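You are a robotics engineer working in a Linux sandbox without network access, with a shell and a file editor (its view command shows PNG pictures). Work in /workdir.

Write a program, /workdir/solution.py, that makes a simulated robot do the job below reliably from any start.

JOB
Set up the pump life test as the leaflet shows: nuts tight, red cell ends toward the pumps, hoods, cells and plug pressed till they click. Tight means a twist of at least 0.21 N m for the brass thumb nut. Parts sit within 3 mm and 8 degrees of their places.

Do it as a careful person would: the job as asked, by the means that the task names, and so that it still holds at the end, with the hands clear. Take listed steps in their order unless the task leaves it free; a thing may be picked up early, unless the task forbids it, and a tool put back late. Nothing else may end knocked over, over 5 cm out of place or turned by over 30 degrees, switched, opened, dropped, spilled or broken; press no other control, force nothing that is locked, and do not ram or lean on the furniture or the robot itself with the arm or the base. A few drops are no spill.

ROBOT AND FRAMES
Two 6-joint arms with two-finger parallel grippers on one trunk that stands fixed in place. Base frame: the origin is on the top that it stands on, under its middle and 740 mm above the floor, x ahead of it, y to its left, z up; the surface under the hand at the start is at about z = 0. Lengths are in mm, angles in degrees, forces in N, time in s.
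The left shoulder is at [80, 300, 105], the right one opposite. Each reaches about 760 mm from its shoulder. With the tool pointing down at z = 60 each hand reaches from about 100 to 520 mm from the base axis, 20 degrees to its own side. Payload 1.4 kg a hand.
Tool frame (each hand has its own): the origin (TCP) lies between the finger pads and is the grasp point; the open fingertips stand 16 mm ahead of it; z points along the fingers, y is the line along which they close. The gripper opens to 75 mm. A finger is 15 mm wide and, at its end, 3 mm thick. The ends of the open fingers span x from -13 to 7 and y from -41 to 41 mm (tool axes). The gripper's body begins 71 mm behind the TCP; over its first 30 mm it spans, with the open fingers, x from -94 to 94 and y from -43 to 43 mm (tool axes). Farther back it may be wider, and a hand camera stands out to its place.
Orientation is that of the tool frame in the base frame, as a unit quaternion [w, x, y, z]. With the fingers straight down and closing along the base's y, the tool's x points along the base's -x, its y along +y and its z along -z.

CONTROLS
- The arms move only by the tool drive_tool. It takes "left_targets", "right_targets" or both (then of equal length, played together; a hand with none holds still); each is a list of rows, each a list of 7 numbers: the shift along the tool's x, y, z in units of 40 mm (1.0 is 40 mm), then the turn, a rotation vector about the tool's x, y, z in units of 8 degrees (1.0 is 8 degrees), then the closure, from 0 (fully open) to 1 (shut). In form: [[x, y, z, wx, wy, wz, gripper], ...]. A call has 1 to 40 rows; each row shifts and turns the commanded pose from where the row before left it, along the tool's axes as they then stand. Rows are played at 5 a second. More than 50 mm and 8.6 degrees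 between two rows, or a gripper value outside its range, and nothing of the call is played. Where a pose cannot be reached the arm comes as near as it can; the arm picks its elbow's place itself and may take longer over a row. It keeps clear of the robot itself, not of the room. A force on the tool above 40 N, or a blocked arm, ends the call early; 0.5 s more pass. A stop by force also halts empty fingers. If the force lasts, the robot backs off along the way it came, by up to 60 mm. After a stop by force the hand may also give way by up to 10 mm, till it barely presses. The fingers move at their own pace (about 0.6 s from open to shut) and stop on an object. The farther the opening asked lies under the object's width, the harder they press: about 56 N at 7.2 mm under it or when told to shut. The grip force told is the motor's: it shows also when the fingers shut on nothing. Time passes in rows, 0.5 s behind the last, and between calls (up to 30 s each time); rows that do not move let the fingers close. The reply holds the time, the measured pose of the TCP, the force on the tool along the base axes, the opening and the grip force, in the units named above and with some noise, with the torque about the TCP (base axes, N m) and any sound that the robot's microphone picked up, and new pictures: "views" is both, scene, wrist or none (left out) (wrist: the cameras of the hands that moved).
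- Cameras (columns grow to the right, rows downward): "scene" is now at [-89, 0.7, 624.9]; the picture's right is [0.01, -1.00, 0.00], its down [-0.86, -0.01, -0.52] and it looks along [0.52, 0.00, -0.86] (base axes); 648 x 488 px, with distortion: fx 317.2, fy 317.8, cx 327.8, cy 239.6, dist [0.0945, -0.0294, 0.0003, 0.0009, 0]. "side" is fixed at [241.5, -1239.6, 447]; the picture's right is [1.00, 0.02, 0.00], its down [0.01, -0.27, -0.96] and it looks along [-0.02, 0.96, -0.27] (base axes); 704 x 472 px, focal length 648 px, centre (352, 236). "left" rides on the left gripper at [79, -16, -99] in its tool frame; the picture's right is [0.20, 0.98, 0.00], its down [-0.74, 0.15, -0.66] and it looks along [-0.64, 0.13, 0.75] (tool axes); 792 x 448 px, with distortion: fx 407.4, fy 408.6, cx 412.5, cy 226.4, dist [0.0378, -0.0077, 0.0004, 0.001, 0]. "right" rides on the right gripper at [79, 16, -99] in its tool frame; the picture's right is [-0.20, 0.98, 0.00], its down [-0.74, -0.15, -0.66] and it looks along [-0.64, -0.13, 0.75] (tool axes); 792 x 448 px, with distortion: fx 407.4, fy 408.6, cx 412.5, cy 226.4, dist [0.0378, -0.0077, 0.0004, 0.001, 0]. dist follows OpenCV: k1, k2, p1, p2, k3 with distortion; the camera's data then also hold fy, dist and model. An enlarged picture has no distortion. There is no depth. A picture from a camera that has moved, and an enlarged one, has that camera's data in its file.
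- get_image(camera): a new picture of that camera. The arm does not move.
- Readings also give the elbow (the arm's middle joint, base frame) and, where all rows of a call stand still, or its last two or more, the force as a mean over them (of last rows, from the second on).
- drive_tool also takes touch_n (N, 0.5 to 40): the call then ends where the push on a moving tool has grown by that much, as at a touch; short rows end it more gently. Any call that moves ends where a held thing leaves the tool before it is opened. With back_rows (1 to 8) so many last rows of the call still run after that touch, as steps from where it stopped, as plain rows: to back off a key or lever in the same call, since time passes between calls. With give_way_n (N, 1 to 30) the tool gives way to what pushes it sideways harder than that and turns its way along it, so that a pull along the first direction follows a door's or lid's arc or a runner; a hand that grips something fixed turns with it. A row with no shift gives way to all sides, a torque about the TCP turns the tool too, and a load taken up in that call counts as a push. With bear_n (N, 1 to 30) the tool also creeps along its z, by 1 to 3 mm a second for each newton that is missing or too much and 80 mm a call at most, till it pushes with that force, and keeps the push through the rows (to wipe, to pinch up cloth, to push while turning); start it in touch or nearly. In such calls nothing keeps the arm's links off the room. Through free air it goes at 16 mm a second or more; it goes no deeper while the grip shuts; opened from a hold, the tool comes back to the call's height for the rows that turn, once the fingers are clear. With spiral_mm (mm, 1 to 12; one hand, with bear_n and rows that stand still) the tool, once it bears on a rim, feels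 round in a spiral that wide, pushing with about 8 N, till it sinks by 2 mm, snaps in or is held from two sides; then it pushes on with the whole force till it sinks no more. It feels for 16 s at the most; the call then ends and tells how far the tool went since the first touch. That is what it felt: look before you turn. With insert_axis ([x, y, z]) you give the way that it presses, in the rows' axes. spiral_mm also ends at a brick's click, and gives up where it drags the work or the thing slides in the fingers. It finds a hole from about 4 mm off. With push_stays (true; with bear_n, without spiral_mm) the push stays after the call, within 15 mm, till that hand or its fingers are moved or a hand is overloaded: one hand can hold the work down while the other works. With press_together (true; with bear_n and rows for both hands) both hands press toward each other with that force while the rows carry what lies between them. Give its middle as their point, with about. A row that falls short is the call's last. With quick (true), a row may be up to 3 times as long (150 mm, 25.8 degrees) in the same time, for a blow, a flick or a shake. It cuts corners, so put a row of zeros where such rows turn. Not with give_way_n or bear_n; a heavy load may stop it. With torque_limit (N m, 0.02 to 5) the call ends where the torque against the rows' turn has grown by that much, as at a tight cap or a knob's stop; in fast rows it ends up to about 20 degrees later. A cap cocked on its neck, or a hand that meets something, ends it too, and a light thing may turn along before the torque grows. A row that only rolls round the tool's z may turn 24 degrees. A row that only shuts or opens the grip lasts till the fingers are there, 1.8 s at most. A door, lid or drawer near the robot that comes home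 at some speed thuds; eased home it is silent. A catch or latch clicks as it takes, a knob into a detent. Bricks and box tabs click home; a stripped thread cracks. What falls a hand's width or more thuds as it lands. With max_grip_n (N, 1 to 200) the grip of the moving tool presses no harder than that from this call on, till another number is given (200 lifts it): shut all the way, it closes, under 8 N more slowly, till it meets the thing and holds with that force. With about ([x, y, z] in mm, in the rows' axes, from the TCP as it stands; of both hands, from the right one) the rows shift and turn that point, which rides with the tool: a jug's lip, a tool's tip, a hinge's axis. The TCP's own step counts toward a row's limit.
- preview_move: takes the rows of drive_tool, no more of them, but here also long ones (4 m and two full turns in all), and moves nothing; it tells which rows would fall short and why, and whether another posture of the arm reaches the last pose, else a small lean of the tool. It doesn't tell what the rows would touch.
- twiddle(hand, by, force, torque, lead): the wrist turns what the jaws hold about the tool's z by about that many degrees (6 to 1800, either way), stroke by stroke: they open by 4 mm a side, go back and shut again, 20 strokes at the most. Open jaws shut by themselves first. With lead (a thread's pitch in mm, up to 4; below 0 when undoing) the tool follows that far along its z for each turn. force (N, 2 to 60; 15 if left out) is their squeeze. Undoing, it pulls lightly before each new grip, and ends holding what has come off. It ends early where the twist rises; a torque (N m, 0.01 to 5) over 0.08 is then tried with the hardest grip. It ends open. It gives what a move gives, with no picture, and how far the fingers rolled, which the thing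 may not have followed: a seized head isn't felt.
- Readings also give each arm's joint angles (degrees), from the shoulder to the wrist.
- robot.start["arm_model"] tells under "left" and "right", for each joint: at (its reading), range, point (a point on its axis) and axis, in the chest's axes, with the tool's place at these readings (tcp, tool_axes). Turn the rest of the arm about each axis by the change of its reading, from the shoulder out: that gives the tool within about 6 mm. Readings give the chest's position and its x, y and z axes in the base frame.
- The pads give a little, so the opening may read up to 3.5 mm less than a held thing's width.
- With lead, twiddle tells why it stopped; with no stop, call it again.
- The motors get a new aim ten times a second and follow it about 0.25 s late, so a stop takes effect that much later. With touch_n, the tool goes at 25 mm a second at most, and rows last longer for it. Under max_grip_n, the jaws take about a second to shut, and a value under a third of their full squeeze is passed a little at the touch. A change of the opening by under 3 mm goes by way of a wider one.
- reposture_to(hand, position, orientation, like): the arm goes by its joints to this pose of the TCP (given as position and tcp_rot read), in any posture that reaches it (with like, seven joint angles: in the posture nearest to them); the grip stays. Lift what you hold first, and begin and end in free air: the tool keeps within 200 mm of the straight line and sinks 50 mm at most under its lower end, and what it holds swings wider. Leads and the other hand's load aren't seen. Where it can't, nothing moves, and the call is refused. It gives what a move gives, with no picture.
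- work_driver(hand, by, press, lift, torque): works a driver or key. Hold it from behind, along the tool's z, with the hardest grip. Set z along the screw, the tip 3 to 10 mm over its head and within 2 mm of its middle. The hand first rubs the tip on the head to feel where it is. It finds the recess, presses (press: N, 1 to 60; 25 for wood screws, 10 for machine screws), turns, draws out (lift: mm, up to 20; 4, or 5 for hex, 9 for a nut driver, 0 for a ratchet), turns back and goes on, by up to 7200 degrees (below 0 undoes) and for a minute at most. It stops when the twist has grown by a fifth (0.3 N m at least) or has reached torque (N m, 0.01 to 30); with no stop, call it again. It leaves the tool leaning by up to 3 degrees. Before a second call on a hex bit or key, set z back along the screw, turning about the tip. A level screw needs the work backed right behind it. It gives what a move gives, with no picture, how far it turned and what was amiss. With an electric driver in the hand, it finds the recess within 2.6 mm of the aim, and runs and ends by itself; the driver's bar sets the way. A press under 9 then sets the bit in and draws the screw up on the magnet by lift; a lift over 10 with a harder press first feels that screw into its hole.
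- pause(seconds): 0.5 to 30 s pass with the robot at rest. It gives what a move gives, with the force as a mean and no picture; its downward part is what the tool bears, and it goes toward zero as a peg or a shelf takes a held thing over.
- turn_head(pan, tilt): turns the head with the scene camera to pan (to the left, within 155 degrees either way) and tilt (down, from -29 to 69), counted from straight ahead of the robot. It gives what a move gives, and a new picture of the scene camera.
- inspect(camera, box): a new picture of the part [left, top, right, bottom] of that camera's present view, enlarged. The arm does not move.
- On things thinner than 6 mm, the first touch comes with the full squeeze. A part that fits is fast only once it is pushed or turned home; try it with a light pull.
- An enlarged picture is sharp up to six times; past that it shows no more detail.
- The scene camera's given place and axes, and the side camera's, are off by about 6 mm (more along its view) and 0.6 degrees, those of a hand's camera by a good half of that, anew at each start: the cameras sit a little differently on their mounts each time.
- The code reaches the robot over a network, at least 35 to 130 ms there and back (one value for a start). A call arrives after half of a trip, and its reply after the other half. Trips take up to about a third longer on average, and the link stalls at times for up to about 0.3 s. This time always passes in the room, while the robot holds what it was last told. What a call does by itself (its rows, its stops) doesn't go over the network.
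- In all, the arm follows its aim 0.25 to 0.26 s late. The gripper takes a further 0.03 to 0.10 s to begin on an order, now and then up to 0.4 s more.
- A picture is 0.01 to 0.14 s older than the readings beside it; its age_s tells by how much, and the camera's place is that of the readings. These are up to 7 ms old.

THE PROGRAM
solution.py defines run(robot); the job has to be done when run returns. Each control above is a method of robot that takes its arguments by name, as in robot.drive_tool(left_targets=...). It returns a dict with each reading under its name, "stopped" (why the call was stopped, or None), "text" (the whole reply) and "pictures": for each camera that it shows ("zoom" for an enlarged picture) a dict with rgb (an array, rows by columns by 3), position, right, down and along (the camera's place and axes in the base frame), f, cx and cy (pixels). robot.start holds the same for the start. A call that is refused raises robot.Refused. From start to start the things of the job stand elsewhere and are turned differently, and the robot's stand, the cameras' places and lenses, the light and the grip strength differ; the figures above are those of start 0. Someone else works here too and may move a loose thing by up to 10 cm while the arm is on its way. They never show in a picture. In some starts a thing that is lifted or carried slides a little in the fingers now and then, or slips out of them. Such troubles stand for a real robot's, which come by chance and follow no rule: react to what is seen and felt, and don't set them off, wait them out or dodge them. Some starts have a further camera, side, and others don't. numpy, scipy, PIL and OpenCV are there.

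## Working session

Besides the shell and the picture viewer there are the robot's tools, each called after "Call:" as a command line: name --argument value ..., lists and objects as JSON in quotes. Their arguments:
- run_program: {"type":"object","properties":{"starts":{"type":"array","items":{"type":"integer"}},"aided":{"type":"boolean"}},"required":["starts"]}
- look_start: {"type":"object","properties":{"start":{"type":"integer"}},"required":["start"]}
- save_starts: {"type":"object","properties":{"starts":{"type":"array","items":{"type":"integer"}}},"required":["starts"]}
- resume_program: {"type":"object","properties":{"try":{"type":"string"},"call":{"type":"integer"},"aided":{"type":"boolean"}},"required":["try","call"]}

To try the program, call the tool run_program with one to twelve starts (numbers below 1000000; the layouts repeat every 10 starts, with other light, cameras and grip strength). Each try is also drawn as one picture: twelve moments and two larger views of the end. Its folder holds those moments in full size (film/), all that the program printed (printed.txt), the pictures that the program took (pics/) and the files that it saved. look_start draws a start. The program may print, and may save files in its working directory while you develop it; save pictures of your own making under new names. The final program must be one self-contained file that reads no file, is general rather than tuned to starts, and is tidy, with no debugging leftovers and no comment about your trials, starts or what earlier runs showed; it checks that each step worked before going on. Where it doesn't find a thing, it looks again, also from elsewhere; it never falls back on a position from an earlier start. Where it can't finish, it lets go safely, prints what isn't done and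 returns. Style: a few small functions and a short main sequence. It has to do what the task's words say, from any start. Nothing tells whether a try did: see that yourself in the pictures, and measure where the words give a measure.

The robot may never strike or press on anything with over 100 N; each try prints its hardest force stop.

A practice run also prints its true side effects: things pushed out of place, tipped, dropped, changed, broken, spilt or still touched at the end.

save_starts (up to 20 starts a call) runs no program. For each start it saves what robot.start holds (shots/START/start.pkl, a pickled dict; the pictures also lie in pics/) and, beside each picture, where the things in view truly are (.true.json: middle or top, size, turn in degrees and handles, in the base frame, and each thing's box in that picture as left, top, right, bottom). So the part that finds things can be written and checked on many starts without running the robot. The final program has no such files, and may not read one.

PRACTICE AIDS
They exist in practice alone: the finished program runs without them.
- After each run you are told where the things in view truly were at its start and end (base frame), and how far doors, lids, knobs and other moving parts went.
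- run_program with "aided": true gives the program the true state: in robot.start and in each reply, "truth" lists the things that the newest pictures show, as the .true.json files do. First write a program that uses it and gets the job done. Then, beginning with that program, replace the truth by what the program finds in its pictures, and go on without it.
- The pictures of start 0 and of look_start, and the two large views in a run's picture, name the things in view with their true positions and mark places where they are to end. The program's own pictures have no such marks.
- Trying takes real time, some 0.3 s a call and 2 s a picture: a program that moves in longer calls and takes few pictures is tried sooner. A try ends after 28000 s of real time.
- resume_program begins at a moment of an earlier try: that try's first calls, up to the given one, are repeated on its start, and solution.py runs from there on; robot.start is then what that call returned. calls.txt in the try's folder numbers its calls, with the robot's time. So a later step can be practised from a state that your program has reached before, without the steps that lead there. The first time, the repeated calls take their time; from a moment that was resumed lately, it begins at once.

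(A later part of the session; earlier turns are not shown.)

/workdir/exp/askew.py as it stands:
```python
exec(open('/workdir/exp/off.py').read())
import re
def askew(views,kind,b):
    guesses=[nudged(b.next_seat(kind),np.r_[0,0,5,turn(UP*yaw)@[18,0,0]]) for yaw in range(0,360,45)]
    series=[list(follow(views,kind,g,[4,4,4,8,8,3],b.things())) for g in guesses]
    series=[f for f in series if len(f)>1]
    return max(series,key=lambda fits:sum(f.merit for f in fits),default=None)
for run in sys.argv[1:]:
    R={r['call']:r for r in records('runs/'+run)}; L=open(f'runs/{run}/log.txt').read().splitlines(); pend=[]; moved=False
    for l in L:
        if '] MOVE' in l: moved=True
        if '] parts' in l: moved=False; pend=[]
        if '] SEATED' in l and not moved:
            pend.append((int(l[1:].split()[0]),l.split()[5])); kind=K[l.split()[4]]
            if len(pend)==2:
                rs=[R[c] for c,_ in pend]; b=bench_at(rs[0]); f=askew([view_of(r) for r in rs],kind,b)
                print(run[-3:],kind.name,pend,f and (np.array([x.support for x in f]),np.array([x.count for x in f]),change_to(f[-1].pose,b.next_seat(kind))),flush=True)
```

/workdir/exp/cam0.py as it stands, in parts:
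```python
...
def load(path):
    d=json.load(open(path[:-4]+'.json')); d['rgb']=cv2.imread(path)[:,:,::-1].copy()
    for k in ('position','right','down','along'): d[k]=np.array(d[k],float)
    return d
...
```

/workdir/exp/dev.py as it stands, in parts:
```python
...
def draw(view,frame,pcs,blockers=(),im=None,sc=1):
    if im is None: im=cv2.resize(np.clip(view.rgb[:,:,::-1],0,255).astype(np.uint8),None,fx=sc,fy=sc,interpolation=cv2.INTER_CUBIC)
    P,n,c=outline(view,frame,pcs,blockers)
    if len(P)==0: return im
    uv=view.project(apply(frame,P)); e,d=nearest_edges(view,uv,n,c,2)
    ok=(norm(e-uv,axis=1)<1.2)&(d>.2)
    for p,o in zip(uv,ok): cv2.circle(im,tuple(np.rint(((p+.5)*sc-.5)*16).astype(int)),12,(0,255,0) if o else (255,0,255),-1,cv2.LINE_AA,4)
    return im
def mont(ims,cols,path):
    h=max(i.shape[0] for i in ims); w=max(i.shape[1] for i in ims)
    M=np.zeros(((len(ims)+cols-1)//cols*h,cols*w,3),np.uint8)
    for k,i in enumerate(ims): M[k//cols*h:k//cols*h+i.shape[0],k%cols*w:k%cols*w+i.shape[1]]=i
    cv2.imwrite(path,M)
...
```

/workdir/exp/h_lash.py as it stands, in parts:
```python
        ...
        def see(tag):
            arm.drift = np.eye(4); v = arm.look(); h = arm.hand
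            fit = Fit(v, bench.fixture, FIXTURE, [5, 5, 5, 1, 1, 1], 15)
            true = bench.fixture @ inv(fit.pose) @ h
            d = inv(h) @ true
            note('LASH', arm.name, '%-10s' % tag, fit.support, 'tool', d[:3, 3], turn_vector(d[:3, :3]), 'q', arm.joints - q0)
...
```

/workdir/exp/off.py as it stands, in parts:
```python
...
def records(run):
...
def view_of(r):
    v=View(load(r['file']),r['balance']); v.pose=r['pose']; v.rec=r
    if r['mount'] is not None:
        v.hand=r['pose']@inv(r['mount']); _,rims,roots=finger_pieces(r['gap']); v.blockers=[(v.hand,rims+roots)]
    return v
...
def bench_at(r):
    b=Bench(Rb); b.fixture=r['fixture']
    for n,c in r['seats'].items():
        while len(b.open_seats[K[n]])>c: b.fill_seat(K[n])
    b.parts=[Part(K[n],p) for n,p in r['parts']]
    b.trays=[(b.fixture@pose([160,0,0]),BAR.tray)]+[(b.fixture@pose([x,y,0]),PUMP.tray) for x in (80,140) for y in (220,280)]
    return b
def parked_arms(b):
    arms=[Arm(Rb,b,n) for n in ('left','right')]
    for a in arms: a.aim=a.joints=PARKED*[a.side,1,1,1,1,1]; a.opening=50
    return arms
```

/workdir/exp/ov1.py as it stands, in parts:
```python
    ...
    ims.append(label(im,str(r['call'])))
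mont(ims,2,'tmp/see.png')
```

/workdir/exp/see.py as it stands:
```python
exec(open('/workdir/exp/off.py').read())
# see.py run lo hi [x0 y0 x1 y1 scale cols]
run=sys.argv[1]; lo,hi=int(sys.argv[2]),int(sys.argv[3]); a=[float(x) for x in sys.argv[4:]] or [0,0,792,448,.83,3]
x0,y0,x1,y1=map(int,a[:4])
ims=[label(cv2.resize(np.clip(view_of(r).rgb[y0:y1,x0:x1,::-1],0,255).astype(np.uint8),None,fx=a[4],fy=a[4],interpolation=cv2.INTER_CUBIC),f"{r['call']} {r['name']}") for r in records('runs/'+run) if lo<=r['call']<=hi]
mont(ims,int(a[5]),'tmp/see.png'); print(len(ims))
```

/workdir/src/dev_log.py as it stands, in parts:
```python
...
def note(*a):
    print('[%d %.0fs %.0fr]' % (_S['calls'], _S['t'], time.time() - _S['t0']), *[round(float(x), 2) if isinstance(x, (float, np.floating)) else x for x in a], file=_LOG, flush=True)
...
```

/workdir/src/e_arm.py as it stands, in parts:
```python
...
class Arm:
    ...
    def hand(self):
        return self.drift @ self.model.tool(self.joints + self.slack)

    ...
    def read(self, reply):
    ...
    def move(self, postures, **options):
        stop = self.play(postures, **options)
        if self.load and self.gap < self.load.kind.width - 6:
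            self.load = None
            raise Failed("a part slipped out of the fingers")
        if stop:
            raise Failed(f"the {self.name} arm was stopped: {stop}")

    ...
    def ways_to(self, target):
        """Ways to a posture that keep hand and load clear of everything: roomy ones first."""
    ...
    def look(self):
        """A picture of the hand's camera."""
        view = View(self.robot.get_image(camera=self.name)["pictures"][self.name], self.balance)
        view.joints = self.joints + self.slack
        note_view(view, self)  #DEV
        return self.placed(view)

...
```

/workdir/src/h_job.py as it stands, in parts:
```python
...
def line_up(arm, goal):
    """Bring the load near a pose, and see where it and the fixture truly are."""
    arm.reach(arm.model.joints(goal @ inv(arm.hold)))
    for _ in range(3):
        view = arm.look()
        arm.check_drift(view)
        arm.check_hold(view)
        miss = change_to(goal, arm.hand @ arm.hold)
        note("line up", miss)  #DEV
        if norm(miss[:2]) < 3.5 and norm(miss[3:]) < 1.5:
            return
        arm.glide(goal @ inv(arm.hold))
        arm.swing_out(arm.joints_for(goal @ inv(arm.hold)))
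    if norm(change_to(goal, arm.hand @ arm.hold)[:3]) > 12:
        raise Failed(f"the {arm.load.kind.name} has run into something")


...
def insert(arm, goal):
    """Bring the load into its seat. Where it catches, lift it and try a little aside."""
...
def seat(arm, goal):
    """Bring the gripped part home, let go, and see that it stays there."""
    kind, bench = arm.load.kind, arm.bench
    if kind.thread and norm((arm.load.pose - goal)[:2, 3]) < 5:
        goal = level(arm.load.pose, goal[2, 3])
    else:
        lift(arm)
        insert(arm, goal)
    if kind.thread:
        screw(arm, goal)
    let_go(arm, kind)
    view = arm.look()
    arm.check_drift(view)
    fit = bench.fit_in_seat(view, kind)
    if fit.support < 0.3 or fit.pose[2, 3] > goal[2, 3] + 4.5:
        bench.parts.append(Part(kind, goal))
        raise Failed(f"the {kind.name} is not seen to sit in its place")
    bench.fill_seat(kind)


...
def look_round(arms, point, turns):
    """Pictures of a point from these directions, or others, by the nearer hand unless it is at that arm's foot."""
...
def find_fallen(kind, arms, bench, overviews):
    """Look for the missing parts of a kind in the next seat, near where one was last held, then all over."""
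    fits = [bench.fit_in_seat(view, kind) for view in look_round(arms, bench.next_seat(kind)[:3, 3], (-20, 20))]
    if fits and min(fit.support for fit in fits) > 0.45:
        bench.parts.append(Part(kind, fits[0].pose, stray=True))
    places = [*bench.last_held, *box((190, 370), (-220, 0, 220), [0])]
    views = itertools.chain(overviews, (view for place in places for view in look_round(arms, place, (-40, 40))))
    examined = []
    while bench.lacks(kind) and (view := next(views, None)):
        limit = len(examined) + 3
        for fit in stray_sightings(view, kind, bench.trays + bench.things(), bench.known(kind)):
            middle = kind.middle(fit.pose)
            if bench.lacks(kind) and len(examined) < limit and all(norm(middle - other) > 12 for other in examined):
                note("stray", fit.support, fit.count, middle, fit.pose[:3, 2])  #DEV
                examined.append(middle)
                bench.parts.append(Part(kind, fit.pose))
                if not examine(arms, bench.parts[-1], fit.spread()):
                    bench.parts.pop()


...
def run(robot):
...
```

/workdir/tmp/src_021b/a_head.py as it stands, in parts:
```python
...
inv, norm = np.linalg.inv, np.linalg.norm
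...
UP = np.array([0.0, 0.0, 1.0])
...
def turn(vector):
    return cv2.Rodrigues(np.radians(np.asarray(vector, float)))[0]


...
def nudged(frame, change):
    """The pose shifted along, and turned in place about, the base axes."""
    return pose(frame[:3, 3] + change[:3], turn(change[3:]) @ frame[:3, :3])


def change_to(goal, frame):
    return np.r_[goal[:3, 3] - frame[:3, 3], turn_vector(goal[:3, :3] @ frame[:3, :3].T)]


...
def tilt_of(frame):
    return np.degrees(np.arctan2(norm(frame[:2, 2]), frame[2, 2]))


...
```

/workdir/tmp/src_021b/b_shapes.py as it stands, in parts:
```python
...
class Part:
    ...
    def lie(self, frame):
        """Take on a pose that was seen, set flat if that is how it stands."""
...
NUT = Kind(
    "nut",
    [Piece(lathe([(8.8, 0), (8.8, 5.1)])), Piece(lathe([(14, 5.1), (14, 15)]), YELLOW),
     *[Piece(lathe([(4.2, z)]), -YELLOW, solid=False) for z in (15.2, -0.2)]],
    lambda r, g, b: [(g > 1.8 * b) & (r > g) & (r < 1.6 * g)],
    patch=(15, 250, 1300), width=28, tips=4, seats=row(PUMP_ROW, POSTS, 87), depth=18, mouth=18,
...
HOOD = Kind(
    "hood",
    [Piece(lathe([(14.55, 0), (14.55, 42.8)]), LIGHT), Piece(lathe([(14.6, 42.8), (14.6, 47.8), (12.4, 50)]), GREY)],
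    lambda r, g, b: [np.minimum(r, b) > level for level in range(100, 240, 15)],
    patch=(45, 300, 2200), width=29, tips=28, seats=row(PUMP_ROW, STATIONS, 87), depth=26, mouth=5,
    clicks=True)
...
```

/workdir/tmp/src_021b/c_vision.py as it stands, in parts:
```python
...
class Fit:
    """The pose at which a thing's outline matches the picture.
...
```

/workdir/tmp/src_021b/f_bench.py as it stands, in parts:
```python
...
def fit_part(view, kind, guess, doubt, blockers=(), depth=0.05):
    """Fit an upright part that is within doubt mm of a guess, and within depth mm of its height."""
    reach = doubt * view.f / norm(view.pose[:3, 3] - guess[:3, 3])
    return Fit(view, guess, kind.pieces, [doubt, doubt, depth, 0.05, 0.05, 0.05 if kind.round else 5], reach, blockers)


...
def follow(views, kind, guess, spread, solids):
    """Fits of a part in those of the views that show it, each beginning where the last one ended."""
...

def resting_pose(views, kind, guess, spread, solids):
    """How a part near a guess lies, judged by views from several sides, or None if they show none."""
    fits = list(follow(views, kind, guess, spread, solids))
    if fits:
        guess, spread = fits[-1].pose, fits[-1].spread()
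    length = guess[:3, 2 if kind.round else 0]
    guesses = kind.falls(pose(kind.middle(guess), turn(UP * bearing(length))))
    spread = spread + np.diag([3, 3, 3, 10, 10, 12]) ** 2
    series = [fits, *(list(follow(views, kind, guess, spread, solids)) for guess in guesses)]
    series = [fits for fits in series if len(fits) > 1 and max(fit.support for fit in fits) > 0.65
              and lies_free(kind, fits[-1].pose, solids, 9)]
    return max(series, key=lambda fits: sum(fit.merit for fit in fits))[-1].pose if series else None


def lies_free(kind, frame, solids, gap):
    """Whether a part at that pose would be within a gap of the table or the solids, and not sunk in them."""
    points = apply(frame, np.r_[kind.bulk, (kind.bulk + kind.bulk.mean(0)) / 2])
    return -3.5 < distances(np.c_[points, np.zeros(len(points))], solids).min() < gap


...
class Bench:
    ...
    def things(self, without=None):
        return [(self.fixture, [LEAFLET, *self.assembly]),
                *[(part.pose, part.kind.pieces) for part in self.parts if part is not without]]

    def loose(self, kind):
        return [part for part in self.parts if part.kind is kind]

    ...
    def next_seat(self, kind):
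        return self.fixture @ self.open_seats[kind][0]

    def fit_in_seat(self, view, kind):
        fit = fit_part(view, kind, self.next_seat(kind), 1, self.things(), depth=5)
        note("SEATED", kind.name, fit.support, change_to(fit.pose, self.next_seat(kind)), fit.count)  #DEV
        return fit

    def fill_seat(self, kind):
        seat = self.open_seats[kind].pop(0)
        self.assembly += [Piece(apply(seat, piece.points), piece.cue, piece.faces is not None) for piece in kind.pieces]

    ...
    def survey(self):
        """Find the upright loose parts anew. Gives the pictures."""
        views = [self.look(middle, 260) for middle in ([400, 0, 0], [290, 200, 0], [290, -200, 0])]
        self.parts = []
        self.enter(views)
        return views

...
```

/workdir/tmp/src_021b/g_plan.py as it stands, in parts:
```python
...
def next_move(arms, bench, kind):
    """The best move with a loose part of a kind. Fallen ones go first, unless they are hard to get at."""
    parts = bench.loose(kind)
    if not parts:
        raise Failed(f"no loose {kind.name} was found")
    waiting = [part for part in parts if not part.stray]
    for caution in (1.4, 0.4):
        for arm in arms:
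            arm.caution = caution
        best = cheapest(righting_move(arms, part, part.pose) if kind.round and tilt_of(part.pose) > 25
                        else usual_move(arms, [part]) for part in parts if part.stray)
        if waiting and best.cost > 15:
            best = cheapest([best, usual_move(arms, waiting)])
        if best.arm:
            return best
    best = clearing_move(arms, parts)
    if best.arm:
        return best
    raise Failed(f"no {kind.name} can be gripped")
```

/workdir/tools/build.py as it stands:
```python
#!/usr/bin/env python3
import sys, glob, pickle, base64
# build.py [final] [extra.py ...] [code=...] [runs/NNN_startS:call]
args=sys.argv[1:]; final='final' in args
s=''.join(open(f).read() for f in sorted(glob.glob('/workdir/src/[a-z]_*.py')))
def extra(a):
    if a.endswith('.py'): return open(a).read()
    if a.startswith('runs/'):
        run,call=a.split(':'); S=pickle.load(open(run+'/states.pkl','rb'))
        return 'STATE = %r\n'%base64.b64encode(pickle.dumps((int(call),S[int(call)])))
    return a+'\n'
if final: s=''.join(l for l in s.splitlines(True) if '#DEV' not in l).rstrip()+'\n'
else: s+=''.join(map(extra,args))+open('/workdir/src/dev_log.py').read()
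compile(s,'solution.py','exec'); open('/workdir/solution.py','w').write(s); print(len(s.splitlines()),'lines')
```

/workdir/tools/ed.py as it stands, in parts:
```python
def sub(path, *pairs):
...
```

```bash
cd /workdir && cat > exp/askew2.py <<'E'
exec(open('/workdir/exp/off.py').read())
R={r['call']:r for r in records('runs/022_start253')}; rs=[R[738],R[742]]; b=bench_at(rs[0]); ims=[]
for r in rs:
    v=view_of(r); F=[]
    for tilt in (15,30):
      for yaw in range(0,360,45):
        g=nudged(b.next_seat(HOOD),np.r_[0,0,5,turn(UP*yaw)@[tilt,0,0]]); F.append(Fit(v,g,HOOD.pieces,[4,4,4,8,8,3],30,b.things()))
    F.sort(key=lambda f:-f.support)
    for f in F[:3]: print(f.support,f.count,change_to(f.pose,b.next_seat(HOOD)),change_to(f.guess,b.next_seat(HOOD)))
    ims.append(draw(v,F[0].pose,HOOD.pieces,b.things(),sc=2)[0:640,400:1100])
mont(ims,2,'tmp/see.png')
E
python3 exp/askew2.py
```

```text
0.662208525056677 59.59876725510094 [-2.49  1.74 11.97 14.1  42.11  2.85] [ 0.  0.  5.  0. 30. -0.]
0.3733286717428038 29.866293739424304 [ -0.72   0.49   8.09 -20.87 -21.66  -0.39] [  0.     0.     5.   -21.21 -21.21   0.  ]
0.3535136836969447 32.87677258381586 [ 2.57 -2.93  6.51 -3.36 20.49 -0.51] [ 0.  0.  5.  0. 15. -0.]
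0.37803812181323543 27.596782892366186 [ 5.59  5.46  2.17 -1.36 -6.59 -0.01] [  0.   0.   5.  -0. -15.  -0.]
0.3380281690140845 24.0 [  0.43   1.3    3.69  -2.21 -27.77   0.14] [  0.   0.   5.  -0. -30.  -0.]
0.33389689649262755 35.72696792471115 [ 0.51  0.35  6.88 10.6  24.36 -0.54] [ 0.    0.    5.   10.61 10.61  0.  ]
```

View /workdir/tmp/see.png

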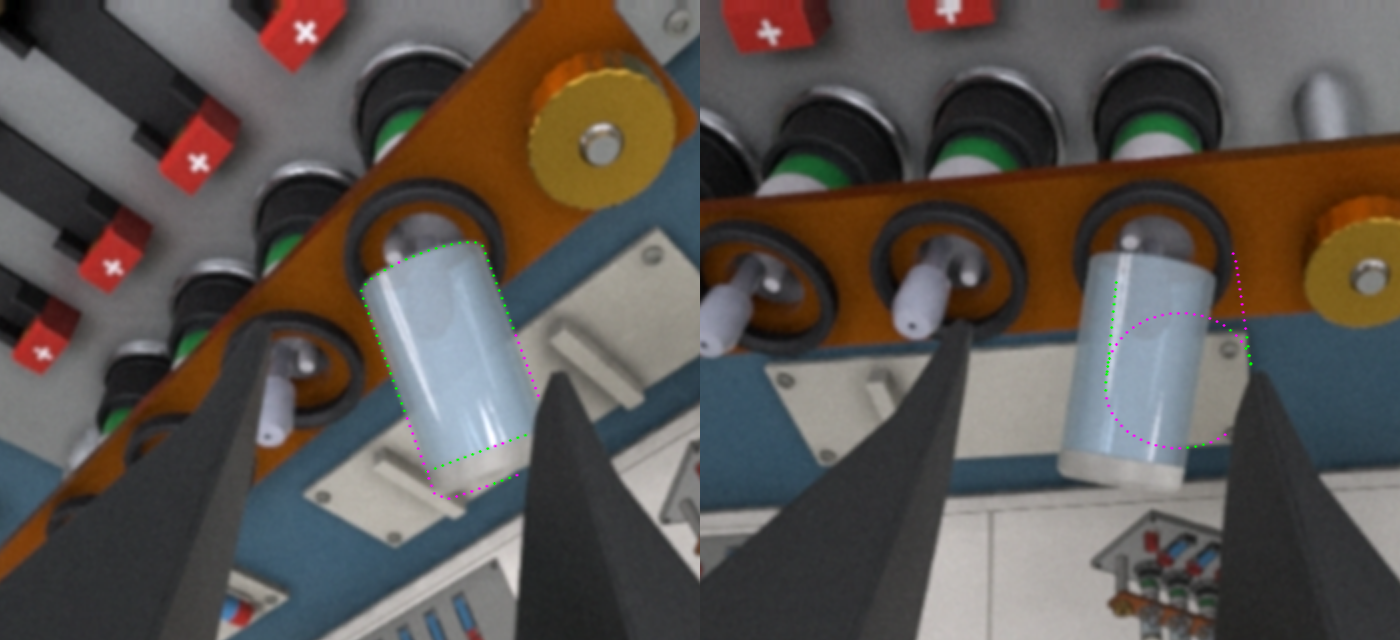

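```bash
cd /workdir && python3 - <<'E'
import sys; sys.path.insert(0,'tools')
from ed import sub
sub('f_bench.py',
('    series = [fits for fits in series if len(fits) > 1 and max','def lies_free('),
'''    return agreed_pose([fits for fits in series if fits and lies_free(kind, fits[-1].pose, solids, 9)], 0.65)


def pose_in_seat(views, kind, seat, solids):
    """How a part has got into a seat, straight or askew, or None if the views show none there."""
    guesses = [seat, *(nudged(seat, np.r_[UP * tilt / 4, turn(UP * yaw) @ [tilt, 0, 0]])
                       for tilt in (20, 42) for yaw in range(0, 360, 30))]
    return agreed_pose([list(follow(views, kind, guess, [3, 3, 4, 6, 6, 3], solids)) for guess in guesses], 0.55)


''',
'def resting_pose(','''def agreed_pose(series, support):
    """The outcome of the best series of two fits or more, of which one has that support, or None."""
    series = [fits for fits in series if len(fits) > 1 and max(fit.support for fit in fits) > support]
    return max(series, key=lambda fits: sum(fit.merit for fit in fits))[-1].pose if series else None


def resting_pose(''',
('    def fit_in_seat(','    def fill_seat('),'')
sub('h_job.py',
('    fits = [bench.fit_in_seat(view, kind) for','    places = ['),
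'''    goal = bench.next_seat(kind)
    frame = pose_in_seat(list(look_round(arms, goal[:3, 3], (-30, 0, 30))), kind, goal, bench.things())
    note("IN SEAT", frame is not None and change_to(frame, goal))  #DEV
    if frame is not None:
        bench.parts.append(Part(kind, frame))
        bench.parts[-1].lie(frame)
''',
'''    fit = bench.fit_in_seat(view, kind)
''','''    fit = fit_part(view, kind, goal, 1, bench.things(), depth=5)
    note("SEATED", kind.name, fit.support, change_to(fit.pose, goal), fit.count)  #DEV
''',
'arm.hand @ arm.hold)[:3]) > 12:','arm.hand @ arm.hold)[:3]) > 6:')
sub('g_plan.py',
'''    parts = bench.loose(kind)
    if not parts:''','''    in_seat = [part for part in bench.loose(kind) if norm((part.pose - bench.next_seat(kind))[:2, 3]) < 15]
    parts = in_seat or bench.loose(kind)
    if not parts:''')
s=open('exp/askew.py').read()
s=s.replace("f=askew([view_of(r) for r in rs],kind,b)","f=pose_in_seat([view_of(r) for r in rs],kind,b.next_seat(kind),b.things())")
s=s[:s.index("                print(run")]+'''                if f is None: print('None'); continue
                b.parts.append(Part(kind,f)); b.parts[-1].lie(f); m=next_move(parked_arms(b),b,kind)
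                print(run[-3:],kind.name,pend,change_to(f,b.next_seat(kind)),b.parts[-1].stray,m.arm.name,m.cost,m.final,m.part is b.parts[-1],tilt_of(m.grasp),flush=True)
'''
open('exp/askew.py','w').write(s)
E
grep -n fit_in_seat src/*.py; python3 exp/askew.py 022_start253 022_start255 021_start24{0,1,2,3,4,5,6,7} 2>&1 | awk '/^None$/{n++; next} {print} END{print n, "None"}'
```

```text
253 hood [(738, '0.18'), (742, '0.29')] [-2.25  0.61 10.04 14.34 43.21  1.77] True left 1.560090319437475 True True 119.47170801150968
240 hood [(1377, '0.75'), (1381, '0.67')] [-0.53  0.15 -0.04  0.3   0.63  0.27] True left 1.2999482376177012 True True 158.0
242 socket [(114, '0.74'), (118, '0.67')] [-1.79  0.68  1.05  3.05  0.26 -0.37] False right 2.541575623597488 True True 168.0
242 hood [(832, '0.74'), (836, '0.68')] [-0.95  0.37  0.36  0.54  0.75  0.82] True left 1.3493134840372236 True True 158.0
67 None
```

```bash
cd /workdir && python3 -c "
import pickle; print(list(pickle.load(open('runs/022_start253/states.pkl','rb'))))" && python3 tools/build.py runs/022_start253:494 "KINDS=KINDS[:]
_fa=fit_all
def fit_all(k,a,b):
    if b.open_seats[k] and k in (NUT,): _fa(k,a,b); b.survey()"
```

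```text
[77, 114, 145, 176, 206, 235, 264, 296, 326, 355, 398, 494, 529, 629, 731, 1239, 1374, 1485, 1562, 1603, 1644, 1995, 2024, 2053]
1847 lines
```

Call:
resume_program --try "022_start253" --call 494

```text
start 253: the program ran to its end; ended at 930 s after 129 calls; force stops 0; side effects: none; picture: runs/025_start253/film.png
truly, at the start (base frame, mm): clamp bar middle [473.0, -3.0, 20.0], turned -90.0 degrees; contact socket middle [155.0, 184.0, 13.0], turned -80.0 degrees; green-banded pump middle [390.0, 275.0, 55.0], turned -90.0 degrees; contact socket middle [154.0, 97.0, 13.0], turned -81.0 degrees; green-banded pump middle [450.0, 275.0, 55.0], turned -20.0 degrees; contact socket middle [196.0, 301.0, 13.0], turned -113.0 degrees; green-banded pump middle [390.0, 215.0, 55.0], turned 50.0 degrees; contact socket middle [236.0, 228.0, 13.0], turned -100.0 degrees; green-banded pump middle [450.0, 215.0, 55.0], turned 120.0 degrees; blue battery cell middle [450.0, -198.0, 13.0], turned -90.0 degrees; mist hood middle [155.0, -158.0, 25.0], turned -51.0 degrees; blue battery cell middle [437.0, -259.0, 13.0], turned 89.0 degrees; mist hood middle [245.0, -293.0, 25.0], turned -64.0 degrees; blue battery cell middle [450.0, -290.0, 13.0], turned 90.0 degrees; mist hood middle [378.0, -214.0, 25.0], turned -86.0 degrees; blue battery cell middle [450.0, -336.0, 13.0], turned -90.0 degrees
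truly, at the end (base frame, mm): clamp bar middle [349.0, -4.0, 86.0], turned -90.0 degrees; contact socket middle [349.0, 20.0, 25.0], turned -106.0 degrees; green-banded pump middle [349.0, -80.0, 65.0], turned -129.0 degrees; contact socket middle [349.0, -80.0, 25.0], turned -114.0 degrees; green-banded pump middle [349.0, 19.0, 65.0], turned -44.0 degrees; contact socket middle [349.0, 70.0, 25.0], turned 143.0 degrees; green-banded pump middle [349.0, -31.0, 65.0], turned -18.0 degrees; contact socket middle [349.0, -30.0, 25.0], turned -153.0 degrees; green-banded pump middle [348.0, 71.0, 65.0], turned 95.0 degrees; blue battery cell middle [450.0, -198.0, 13.0], turned -90.0 degrees; mist hood middle [155.0, -158.0, 25.0], turned -51.0 degrees; blue battery cell middle [437.0, -259.0, 13.0], turned 89.0 degrees; mist hood middle [189.0, -365.0, 15.0], turned -42.0 degrees; blue battery cell middle [450.0, -290.0, 13.0], turned 90.0 degrees; mist hood middle [378.0, -214.0, 25.0], turned -86.0 degrees; blue battery cell middle [450.0, -336.0, 13.0], turned -90.0 degrees
The pump life test is set up.
```

```bash
cd /workdir && cat > exp/h_step.py <<'E'
def fit_all(kind, arms, bench):
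    if kind is not NUT: return
    bench.survey(); a = arms[1]; a.opening = 38
    way = next(a.ways_to(np.array([8.38, -37.18, 58.1, -31.33, -8.05, -38.01])))
    a.move(way[:3])
    for q in way[3:]:
        a.move([q]); note('at', a.hand[:3, 3], a.force); bench.look([220, -310, 0], 130); a.look()
E
python3 tools/build.py runs/022_start253:494 exp/h_step.py
```

```text
1850 lines
```

Call:
resume_program --try "022_start253" --call 494

```text
start 253: the program ran to its end; ended at 723 s after 32 calls; force stops 0; side effects: none; picture: runs/026_start253/film.png
truly, at the start (base frame, mm): clamp bar middle [473.0, -3.0, 20.0], turned -90.0 degrees; contact socket middle [155.0, 184.0, 13.0], turned -80.0 degrees; green-banded pump middle [390.0, 275.0, 55.0], turned -90.0 degrees; contact socket middle [154.0, 97.0, 13.0], turned -81.0 degrees; green-banded pump middle [450.0, 275.0, 55.0], turned -20.0 degrees; contact socket middle [196.0, 301.0, 13.0], turned -113.0 degrees; green-banded pump middle [390.0, 215.0, 55.0], turned 50.0 degrees; contact socket middle [236.0, 228.0, 13.0], turned -100.0 degrees; green-banded pump middle [450.0, 215.0, 55.0], turned 120.0 degrees; blue battery cell middle [450.0, -198.0, 13.0], turned -90.0 degrees; mist hood middle [155.0, -158.0, 25.0], turned -51.0 degrees; blue battery cell middle [437.0, -259.0, 13.0], turned 89.0 degrees; mist hood middle [245.0, -293.0, 25.0], turned -64.0 degrees; blue battery cell middle [450.0, -290.0, 13.0], turned 90.0 degrees; mist hood middle [378.0, -214.0, 25.0], turned -86.0 degrees; blue battery cell middle [450.0, -336.0, 13.0], turned -90.0 degrees
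truly, at the end (base frame, mm): clamp bar middle [349.0, -4.0, 86.0], turned -90.0 degrees; contact socket middle [349.0, 20.0, 25.0], turned -106.0 degrees; green-banded pump middle [349.0, -80.0, 65.0], turned -129.0 degrees; contact socket middle [349.0, -80.0, 25.0], turned -114.0 degrees; green-banded pump middle [349.0, 19.0, 65.0], turned -44.0 degrees; contact socket middle [349.0, 70.0, 25.0], turned 143.0 degrees; green-banded pump middle [349.0, -31.0, 65.0], turned -18.0 degrees; contact socket middle [349.0, -30.0, 25.0], turned -153.0 degrees; green-banded pump middle [348.0, 71.0, 65.0], turned 95.0 degrees; blue battery cell middle [450.0, -198.0, 13.0], turned -90.0 degrees; mist hood middle [155.0, -158.0, 25.0], turned -51.0 degrees; blue battery cell middle [437.0, -259.0, 13.0], turned 89.0 degrees; mist hood middle [189.0, -365.0, 15.0], turned -42.0 degrees; blue battery cell middle [450.0, -290.0, 13.0], turned 90.0 degrees; mist hood middle [378.0, -214.0, 25.0], turned -86.0 degrees; blue battery cell middle [450.0, -336.0, 13.0], turned -90.0 degrees
The pump life test is set up.
```

```bash
cd /workdir && R=$(ls runs | tail -1); echo $R; grep -E "\] at |CRASH|REPLY" runs/$R/log.txt; python3 exp/see.py $R 499 600 0 0 792 448 0.4 6
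```

```text
026_start253
[499 716s 6r] at [ 148.49 -434.5   158.28] [ 0.  -2.8  2.8]
[502 717s 8r] at [ 168.76 -412.47  146.25] [ 0.9 -0.9  1.3]
[505 718s 10r] at [ 184.61 -386.78  133.72] [ 1.7 -1.4  2.6]
[508 718s 12r] at [ 195.91 -361.07  121.62] [ 0.9 -0.4  1.9]
[511 719s 13r] at [ 200.5  -333.34  110.52] [ 0.1 -0.7  1.1]
[514 720s 15r] at [ 200.05 -308.12   97.75] [ 1.6 -0.9  1.7]
[517 721s 17r] at [ 194.09 -282.47   83.85] [ 1.3 -1.   0.9]
[520 722s 19r] at [ 186.01 -278.93   56.68] [ 1.5 -0.7  1.9]
[523 723s 21r] at [ 181.36 -279.56   41.23] [ 0.8 -0.1  1.6]
19
```

View /workdir/tmp/see.png

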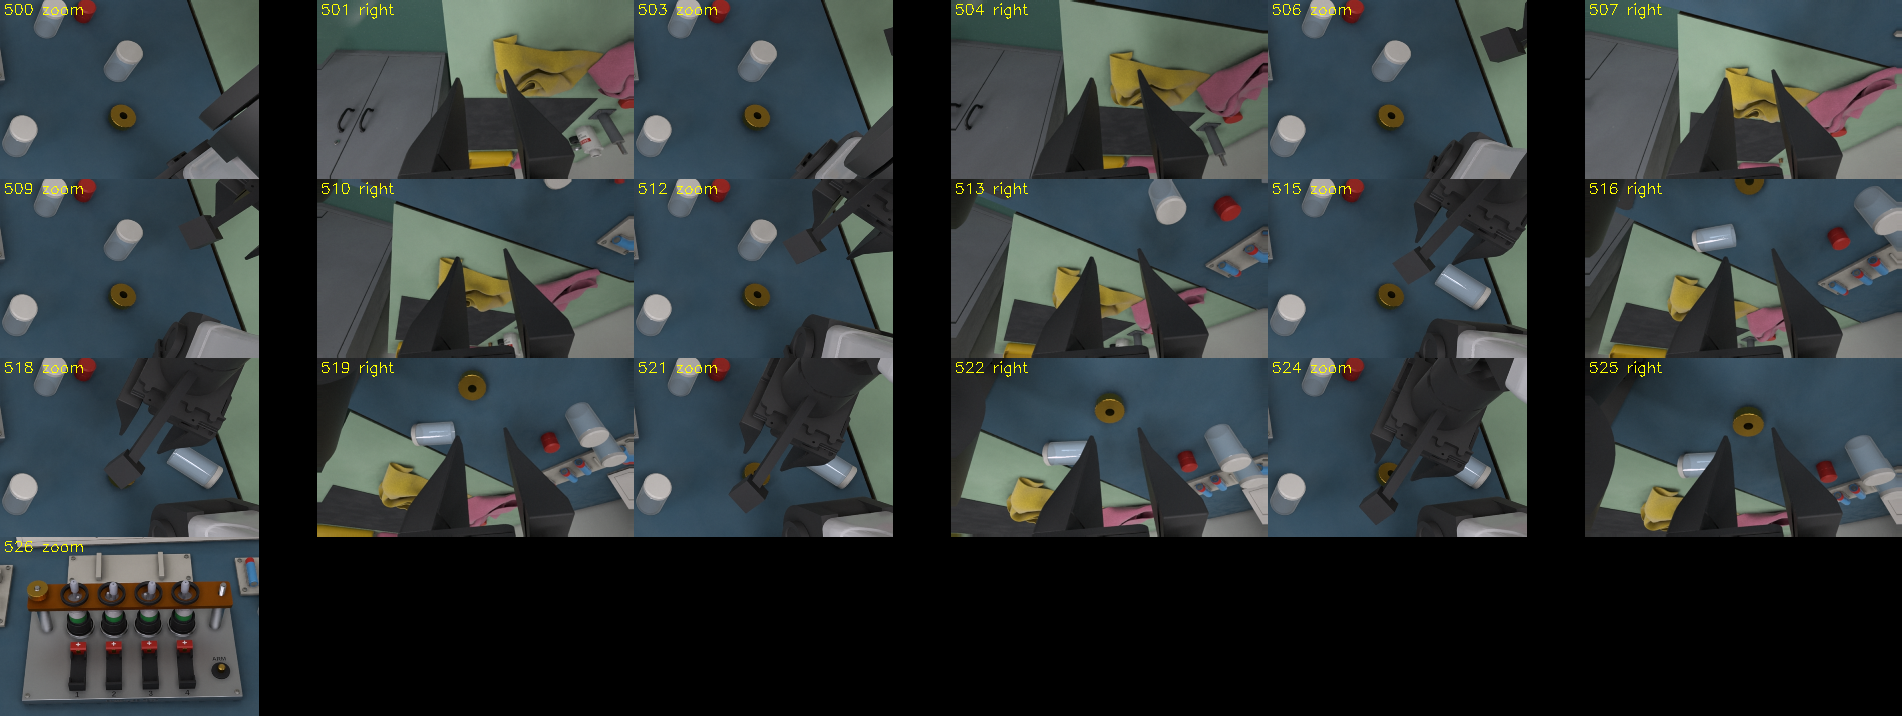

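```bash
cd /workdir && python3 tools/build.py runs/022_start253:494 "_fa=fit_all
def fit_all(k,a,b):
    if b.open_seats[k] and k in (NUT,HOOD): _fa(k,a,b)"
```

```text
1846 lines
```

Call:
resume_program --try "022_start253" --call 494

```text
start 253: the program ran to its end; ended at 1517 s after 500 calls; force stops 0; side effects: none; picture: runs/027_start253/film.png
truly, at the start (base frame, mm): clamp bar middle [473.0, -3.0, 20.0], turned -90.0 degrees; contact socket middle [155.0, 184.0, 13.0], turned -80.0 degrees; green-banded pump middle [390.0, 275.0, 55.0], turned -90.0 degrees; contact socket middle [154.0, 97.0, 13.0], turned -81.0 degrees; green-banded pump middle [450.0, 275.0, 55.0], turned -20.0 degrees; contact socket middle [196.0, 301.0, 13.0], turned -113.0 degrees; green-banded pump middle [390.0, 215.0, 55.0], turned 50.0 degrees; contact socket middle [236.0, 228.0, 13.0], turned -100.0 degrees; green-banded pump middle [450.0, 215.0, 55.0], turned 120.0 degrees; blue battery cell middle [450.0, -198.0, 13.0], turned -90.0 degrees; mist hood middle [155.0, -158.0, 25.0], turned -51.0 degrees; blue battery cell middle [437.0, -259.0, 13.0], turned 89.0 degrees; mist hood middle [245.0, -293.0, 25.0], turned -64.0 degrees; blue battery cell middle [450.0, -290.0, 13.0], turned 90.0 degrees; mist hood middle [378.0, -214.0, 25.0], turned -86.0 degrees; blue battery cell middle [450.0, -336.0, 13.0], turned -90.0 degrees
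truly, at the end (base frame, mm): clamp bar middle [349.0, -4.0, 86.0], turned -90.0 degrees; contact socket middle [349.0, 20.0, 25.0], turned -106.0 degrees; green-banded pump middle [349.0, -80.0, 65.0], turned -129.0 degrees; contact socket middle [349.0, -80.0, 25.0], turned -114.0 degrees; green-banded pump middle [349.0, 19.0, 65.0], turned -44.0 degrees; contact socket middle [349.0, 70.0, 25.0], turned 143.0 degrees; green-banded pump middle [349.0, -31.0, 65.0], turned -18.0 degrees; contact socket middle [349.0, -30.0, 25.0], turned -153.0 degrees; green-banded pump middle [348.0, 71.0, 65.0], turned 95.0 degrees; blue battery cell middle [450.0, -198.0, 13.0], turned -90.0 degrees; mist hood middle [349.0, -29.0, 111.0], turned -36.0 degrees; blue battery cell middle [437.0, -259.0, 13.0], turned 89.0 degrees; mist hood middle [349.0, 71.0, 111.0], turned 117.0 degrees; blue battery cell middle [450.0, -290.0, 13.0], turned 90.0 degrees; mist hood middle [349.0, -79.0, 111.0], turned -61.0 degrees; blue battery cell middle [450.0, -336.0, 13.0], turned -90.0 degrees
Trying again, as the hood is not seen to sit in its place.
The pump life test is set up.
```

```bash
cd /workdir && R=$(ls runs | tail -1); echo $R; grep -E "MOVE|FAILED|CRASH|REPLY|SEATED|IN SEAT|EXAMINED|DIP|PRESSED|hold" runs/$R/log.txt | cut -c1-170 | sed -n '9,50p'; grep -h -A22 -E "MOVE hood .* lean (4[5-9]|[5-9][0-9])" runs/021*/log.txt runs/020*/log.txt | grep -E "MOVE|hold" | cut -c1-150
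```

```text
027_start253
[615 923s 227r] SEATED nut 0.74 [ 1.2  -0.02 -1.06  0.    0.   -0.  ] 50.41
[633 943s 248r] IN SEAT False
[645 984s 302r] EXAMINED hood 3 False [465.25  71.31  20.34] [ 0.02 -1.   -0.05] False
[660 1005s 321r] EXAMINED hood 3 False [ 393.18 -216.82   54.18] [-0.93  0.36  0.09] False
[672 1018s 334r] EXAMINED hood 3 False [465.79 -77.52  20.16] [ 0.01  1.   -0.04] False
[687 1058s 381r] EXAMINED hood 3 False [299.53 408.56  13.12] [-0.03  1.    0.05] False
[699 1072s 395r] EXAMINED hood 3 False [300.27 393.48  11.95] [-0.01  1.    0.01] False
[714 1126s 463r] EXAMINED hood 3 True [ 192.34 -361.73   15.04] [-0.67 -0.74  0.02] True
[718 1133s 469r] MOVE hood right True 3.42 [ 206.63 -345.8    14.65] [350.58  71.55  87.  ] lean 58.95
[730 1154s 488r] hold hood 0 [ 0.27  0.24  0.03 -0.67 -0.47] [ 0.33 -0.35  0.4  -0.05 -0.36] [ 0.27  0.39  0.04 -0.82 -0.3 ]
[734 1164s 499r]    REPLY {'heard': 'snap'} F [-2.  -2.7  1.7] M [ 0.15 -0.08  0.06] gap 28.1
[734 1164s 499r] DIP hood 0 5.81 [-1.07 -1.11 -0.81 -0.88  0.3  -0.07]
[735 1165s 500r] PRESSED hood True 5 [-2.43 -1.28 -2.55 -0.69  0.49  0.05]
[739 1169s 504r] SEATED hood 0.23 [-0.87 -0.17  0.26  0.   -0.   -0.  ] 26.04
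[739 1169s 504r] FAILED the hood is not seen to sit in its place ['fit_all', 'carry_out', 'seat']
[757 1190s 524r] EXAMINED hood 3 True [ 308.65 -217.62   21.4 ] [0. 0. 1.] False
[769 1202s 537r] EXAMINED hood 3 True [ 155.16 -157.53   21.4 ] [0. 0. 1.] False
[781 1217s 554r] EXAMINED hood 3 True [ 379.52 -212.51   21.4 ] [0. 0. 1.] False
[796 1238s 575r] IN SEAT [-0.57  0.3   0.83  0.47  0.34  0.31]
[799 1248s 582r] MOVE hood left True 1.41 [350.01  71.86  87.83] [350.58  71.55  87.  ] lean 22.0
[808 1263s 591r]    REPLY {'heard': 'pop'} F [-0.2  1.  -1.8] M [ 0.01 -0.03  0.  ] gap 28.1
[812 1266s 595r] hold hood 0 [ 0.46 -0.    0.03  0.05  0.15] [ 0.46 -0.01  0.04  0.09  0.19] [ 0.46  0.   -0.    0.02  0.15]
[817 1278s 609r]    REPLY {'heard': 'snap'} F [-3.2  0.9  1.3] M [ 0.03 -0.17  0.03] gap 28.1
[817 1278s 609r] DIP hood 0 3.64 [-1.16  1.34  1.36  0.7   0.68  0.03]
[818 1279s 610r] PRESSED hood True 5 [-1.27  1.53  0.78  0.62  0.49  0.02]
[822 1283s 614r] SEATED hood 0.54 [-0.2   0.08  0.85  0.    0.    0.  ] 49.32
[840 1302s 635r] EXAMINED hood 3 True [ 308.67 -217.56   21.4 ] [0. 0. 1.] False
[852 1314s 647r] EXAMINED hood 3 True [ 155.15 -157.55   21.4 ] [0. 0. 1.] False
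[864 1329s 661r] EXAMINED hood 3 True [ 379.58 -212.45   21.4 ] [0. 0. 1.] False
[870 1338s 667r] MOVE hood right True 1.24 [ 308.67 -217.56    0.  ] [350.69  21.55  87.  ] lean 22.0
[882 1356s 684r] hold hood 0 [ 0.62 -0.1  -0.19 -0.19  0.63] [ 0.61  0.15 -0.17 -0.72  0.45] [ 0.61  0.32 -0.19 -0.63  0.99]
[888 1370s 701r] DIP hood 0 4.86 [ 0.17  0.39  0.14 -0.53  0.02  0.09]
[889 1372s 703r]    REPLY {'heard': 'snap'} F [2.1 2.8 6.6] M [-0.07  0.13  0.03] gap 28.1
[889 1372s 703r] PRESSED hood True 5 [-0.67  0.83 -1.22 -0.36  0.19  0.16]
[893 1375s 707r] SEATED hood 0.7 [ 0.33  0.03 -0.04  0.    0.01  0.  ] 64.68
[911 1395s 729r] EXAMINED hood 3 True [ 155.2  -157.57   21.4 ] [0. 0. 1.] False
[923 1410s 744r] EXAMINED hood 3 True [ 379.52 -212.57   21.4 ] [0. 0. 1.] False
[928 1420s 749r] MOVE hood right True 1.07 [ 155.2  -157.57    0.  ] [350.8  -28.45  87.  ] lean 22.0
[940 1438s 764r] hold hood 0 [ 0.47 -0.49 -0.03  0.06 -0.44] [ 0.47 -0.54 -0.03  0.11 -0.44] [ 0.46 -0.87  0.   -0.12 -1.25]
[943 1445s 771r] DIP hood 0 4.3 [-0.77 -0.28  0.7  -0.57  0.57  0.05]
[944 1446s 773r]    REPLY {'heard': 'snap'} F [3.5 2.7 5.3] M [-0.05  0.19  0.03] gap 27.9
[944 1446s 773r] PRESSED hood True 5 [-0.66  0.37 -0.77 -0.12  0.26  0.02]
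[1304 1875s 1497r] MOVE hood right True 2.57 [ 19.57 -92.22  13.96] [337.56  65.92  87.  ] lean 59.94
[1317 1897s 1510r] hold hood 0 [ 0.34 -0.28 -0.59 -1.76 -0.98] [ 0.34 -0.61 -0.27 -1.37 -1.01] [ 0.34 -0.43 -0.34 -1.55 -0.7 ]
[1320 1900s 1514r] hold hood 0 [ 0.28  0.32 -0.43 -0.42 -0.51] [ 0.37 -0.19  0.26  0.26  0.18] [ 0.32 -0.04  0.02  0.01 -0.3 ]
[1010 1560s 1261r] MOVE hood left True 1.42 [198.64 211.42  14.9 ] [340.99  65.97  87.  ] lean 60.85
[1023 1586s 1276r] hold hood 0 [ 0.4  -0.29  0.21 -0.55 -0.54] [ 0.33  1.12  0.85 -2.27 -2.93] [ 0.41  0.26  2.33 -2.19 -6.27]
```

```bash
cd /workdir && ls && wc -l src/*.py && cat tools/build.py
```

```text
exp
pics
runs
shots
solution.py
src
start0
tmp
tools
   84 src/a_head.py
  203 src/b_shapes.py
  173 src/c_vision.py
  105 src/d_kin.py
   55 src/dev_log.py
  433 src/e_arm.py
  226 src/f_bench.py
  168 src/g_plan.py
  395 src/h_job.py
 1842 total
#!/usr/bin/env python3
import sys, glob, pickle, base64
# build.py [final] [extra.py ...] [code=...] [runs/NNN_startS:call]
args=sys.argv[1:]; final='final' in args
s=''.join(open(f).read() for f in sorted(glob.glob('/workdir/src/[a-z]_*.py')))
def extra(a):
    if a.endswith('.py'): return open(a).read()
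    if a.startswith('runs/'):
        run,call=a.split(':'); S=pickle.load(open(run+'/states.pkl','rb'))
        return 'STATE = %r\n'%base64.b64encode(pickle.dumps((int(call),S[int(call)])))
    return a+'\n'
if final: s=''.join(l for l in s.splitlines(True) if '#DEV' not in l).rstrip()+'\n'
else: s+=''.join(map(extra,args))+open('/workdir/src/dev_log.py').read()
compile(s,'solution.py','exec'); open('/workdir/solution.py','w').write(s); print(len(s.splitlines()),'lines')
```

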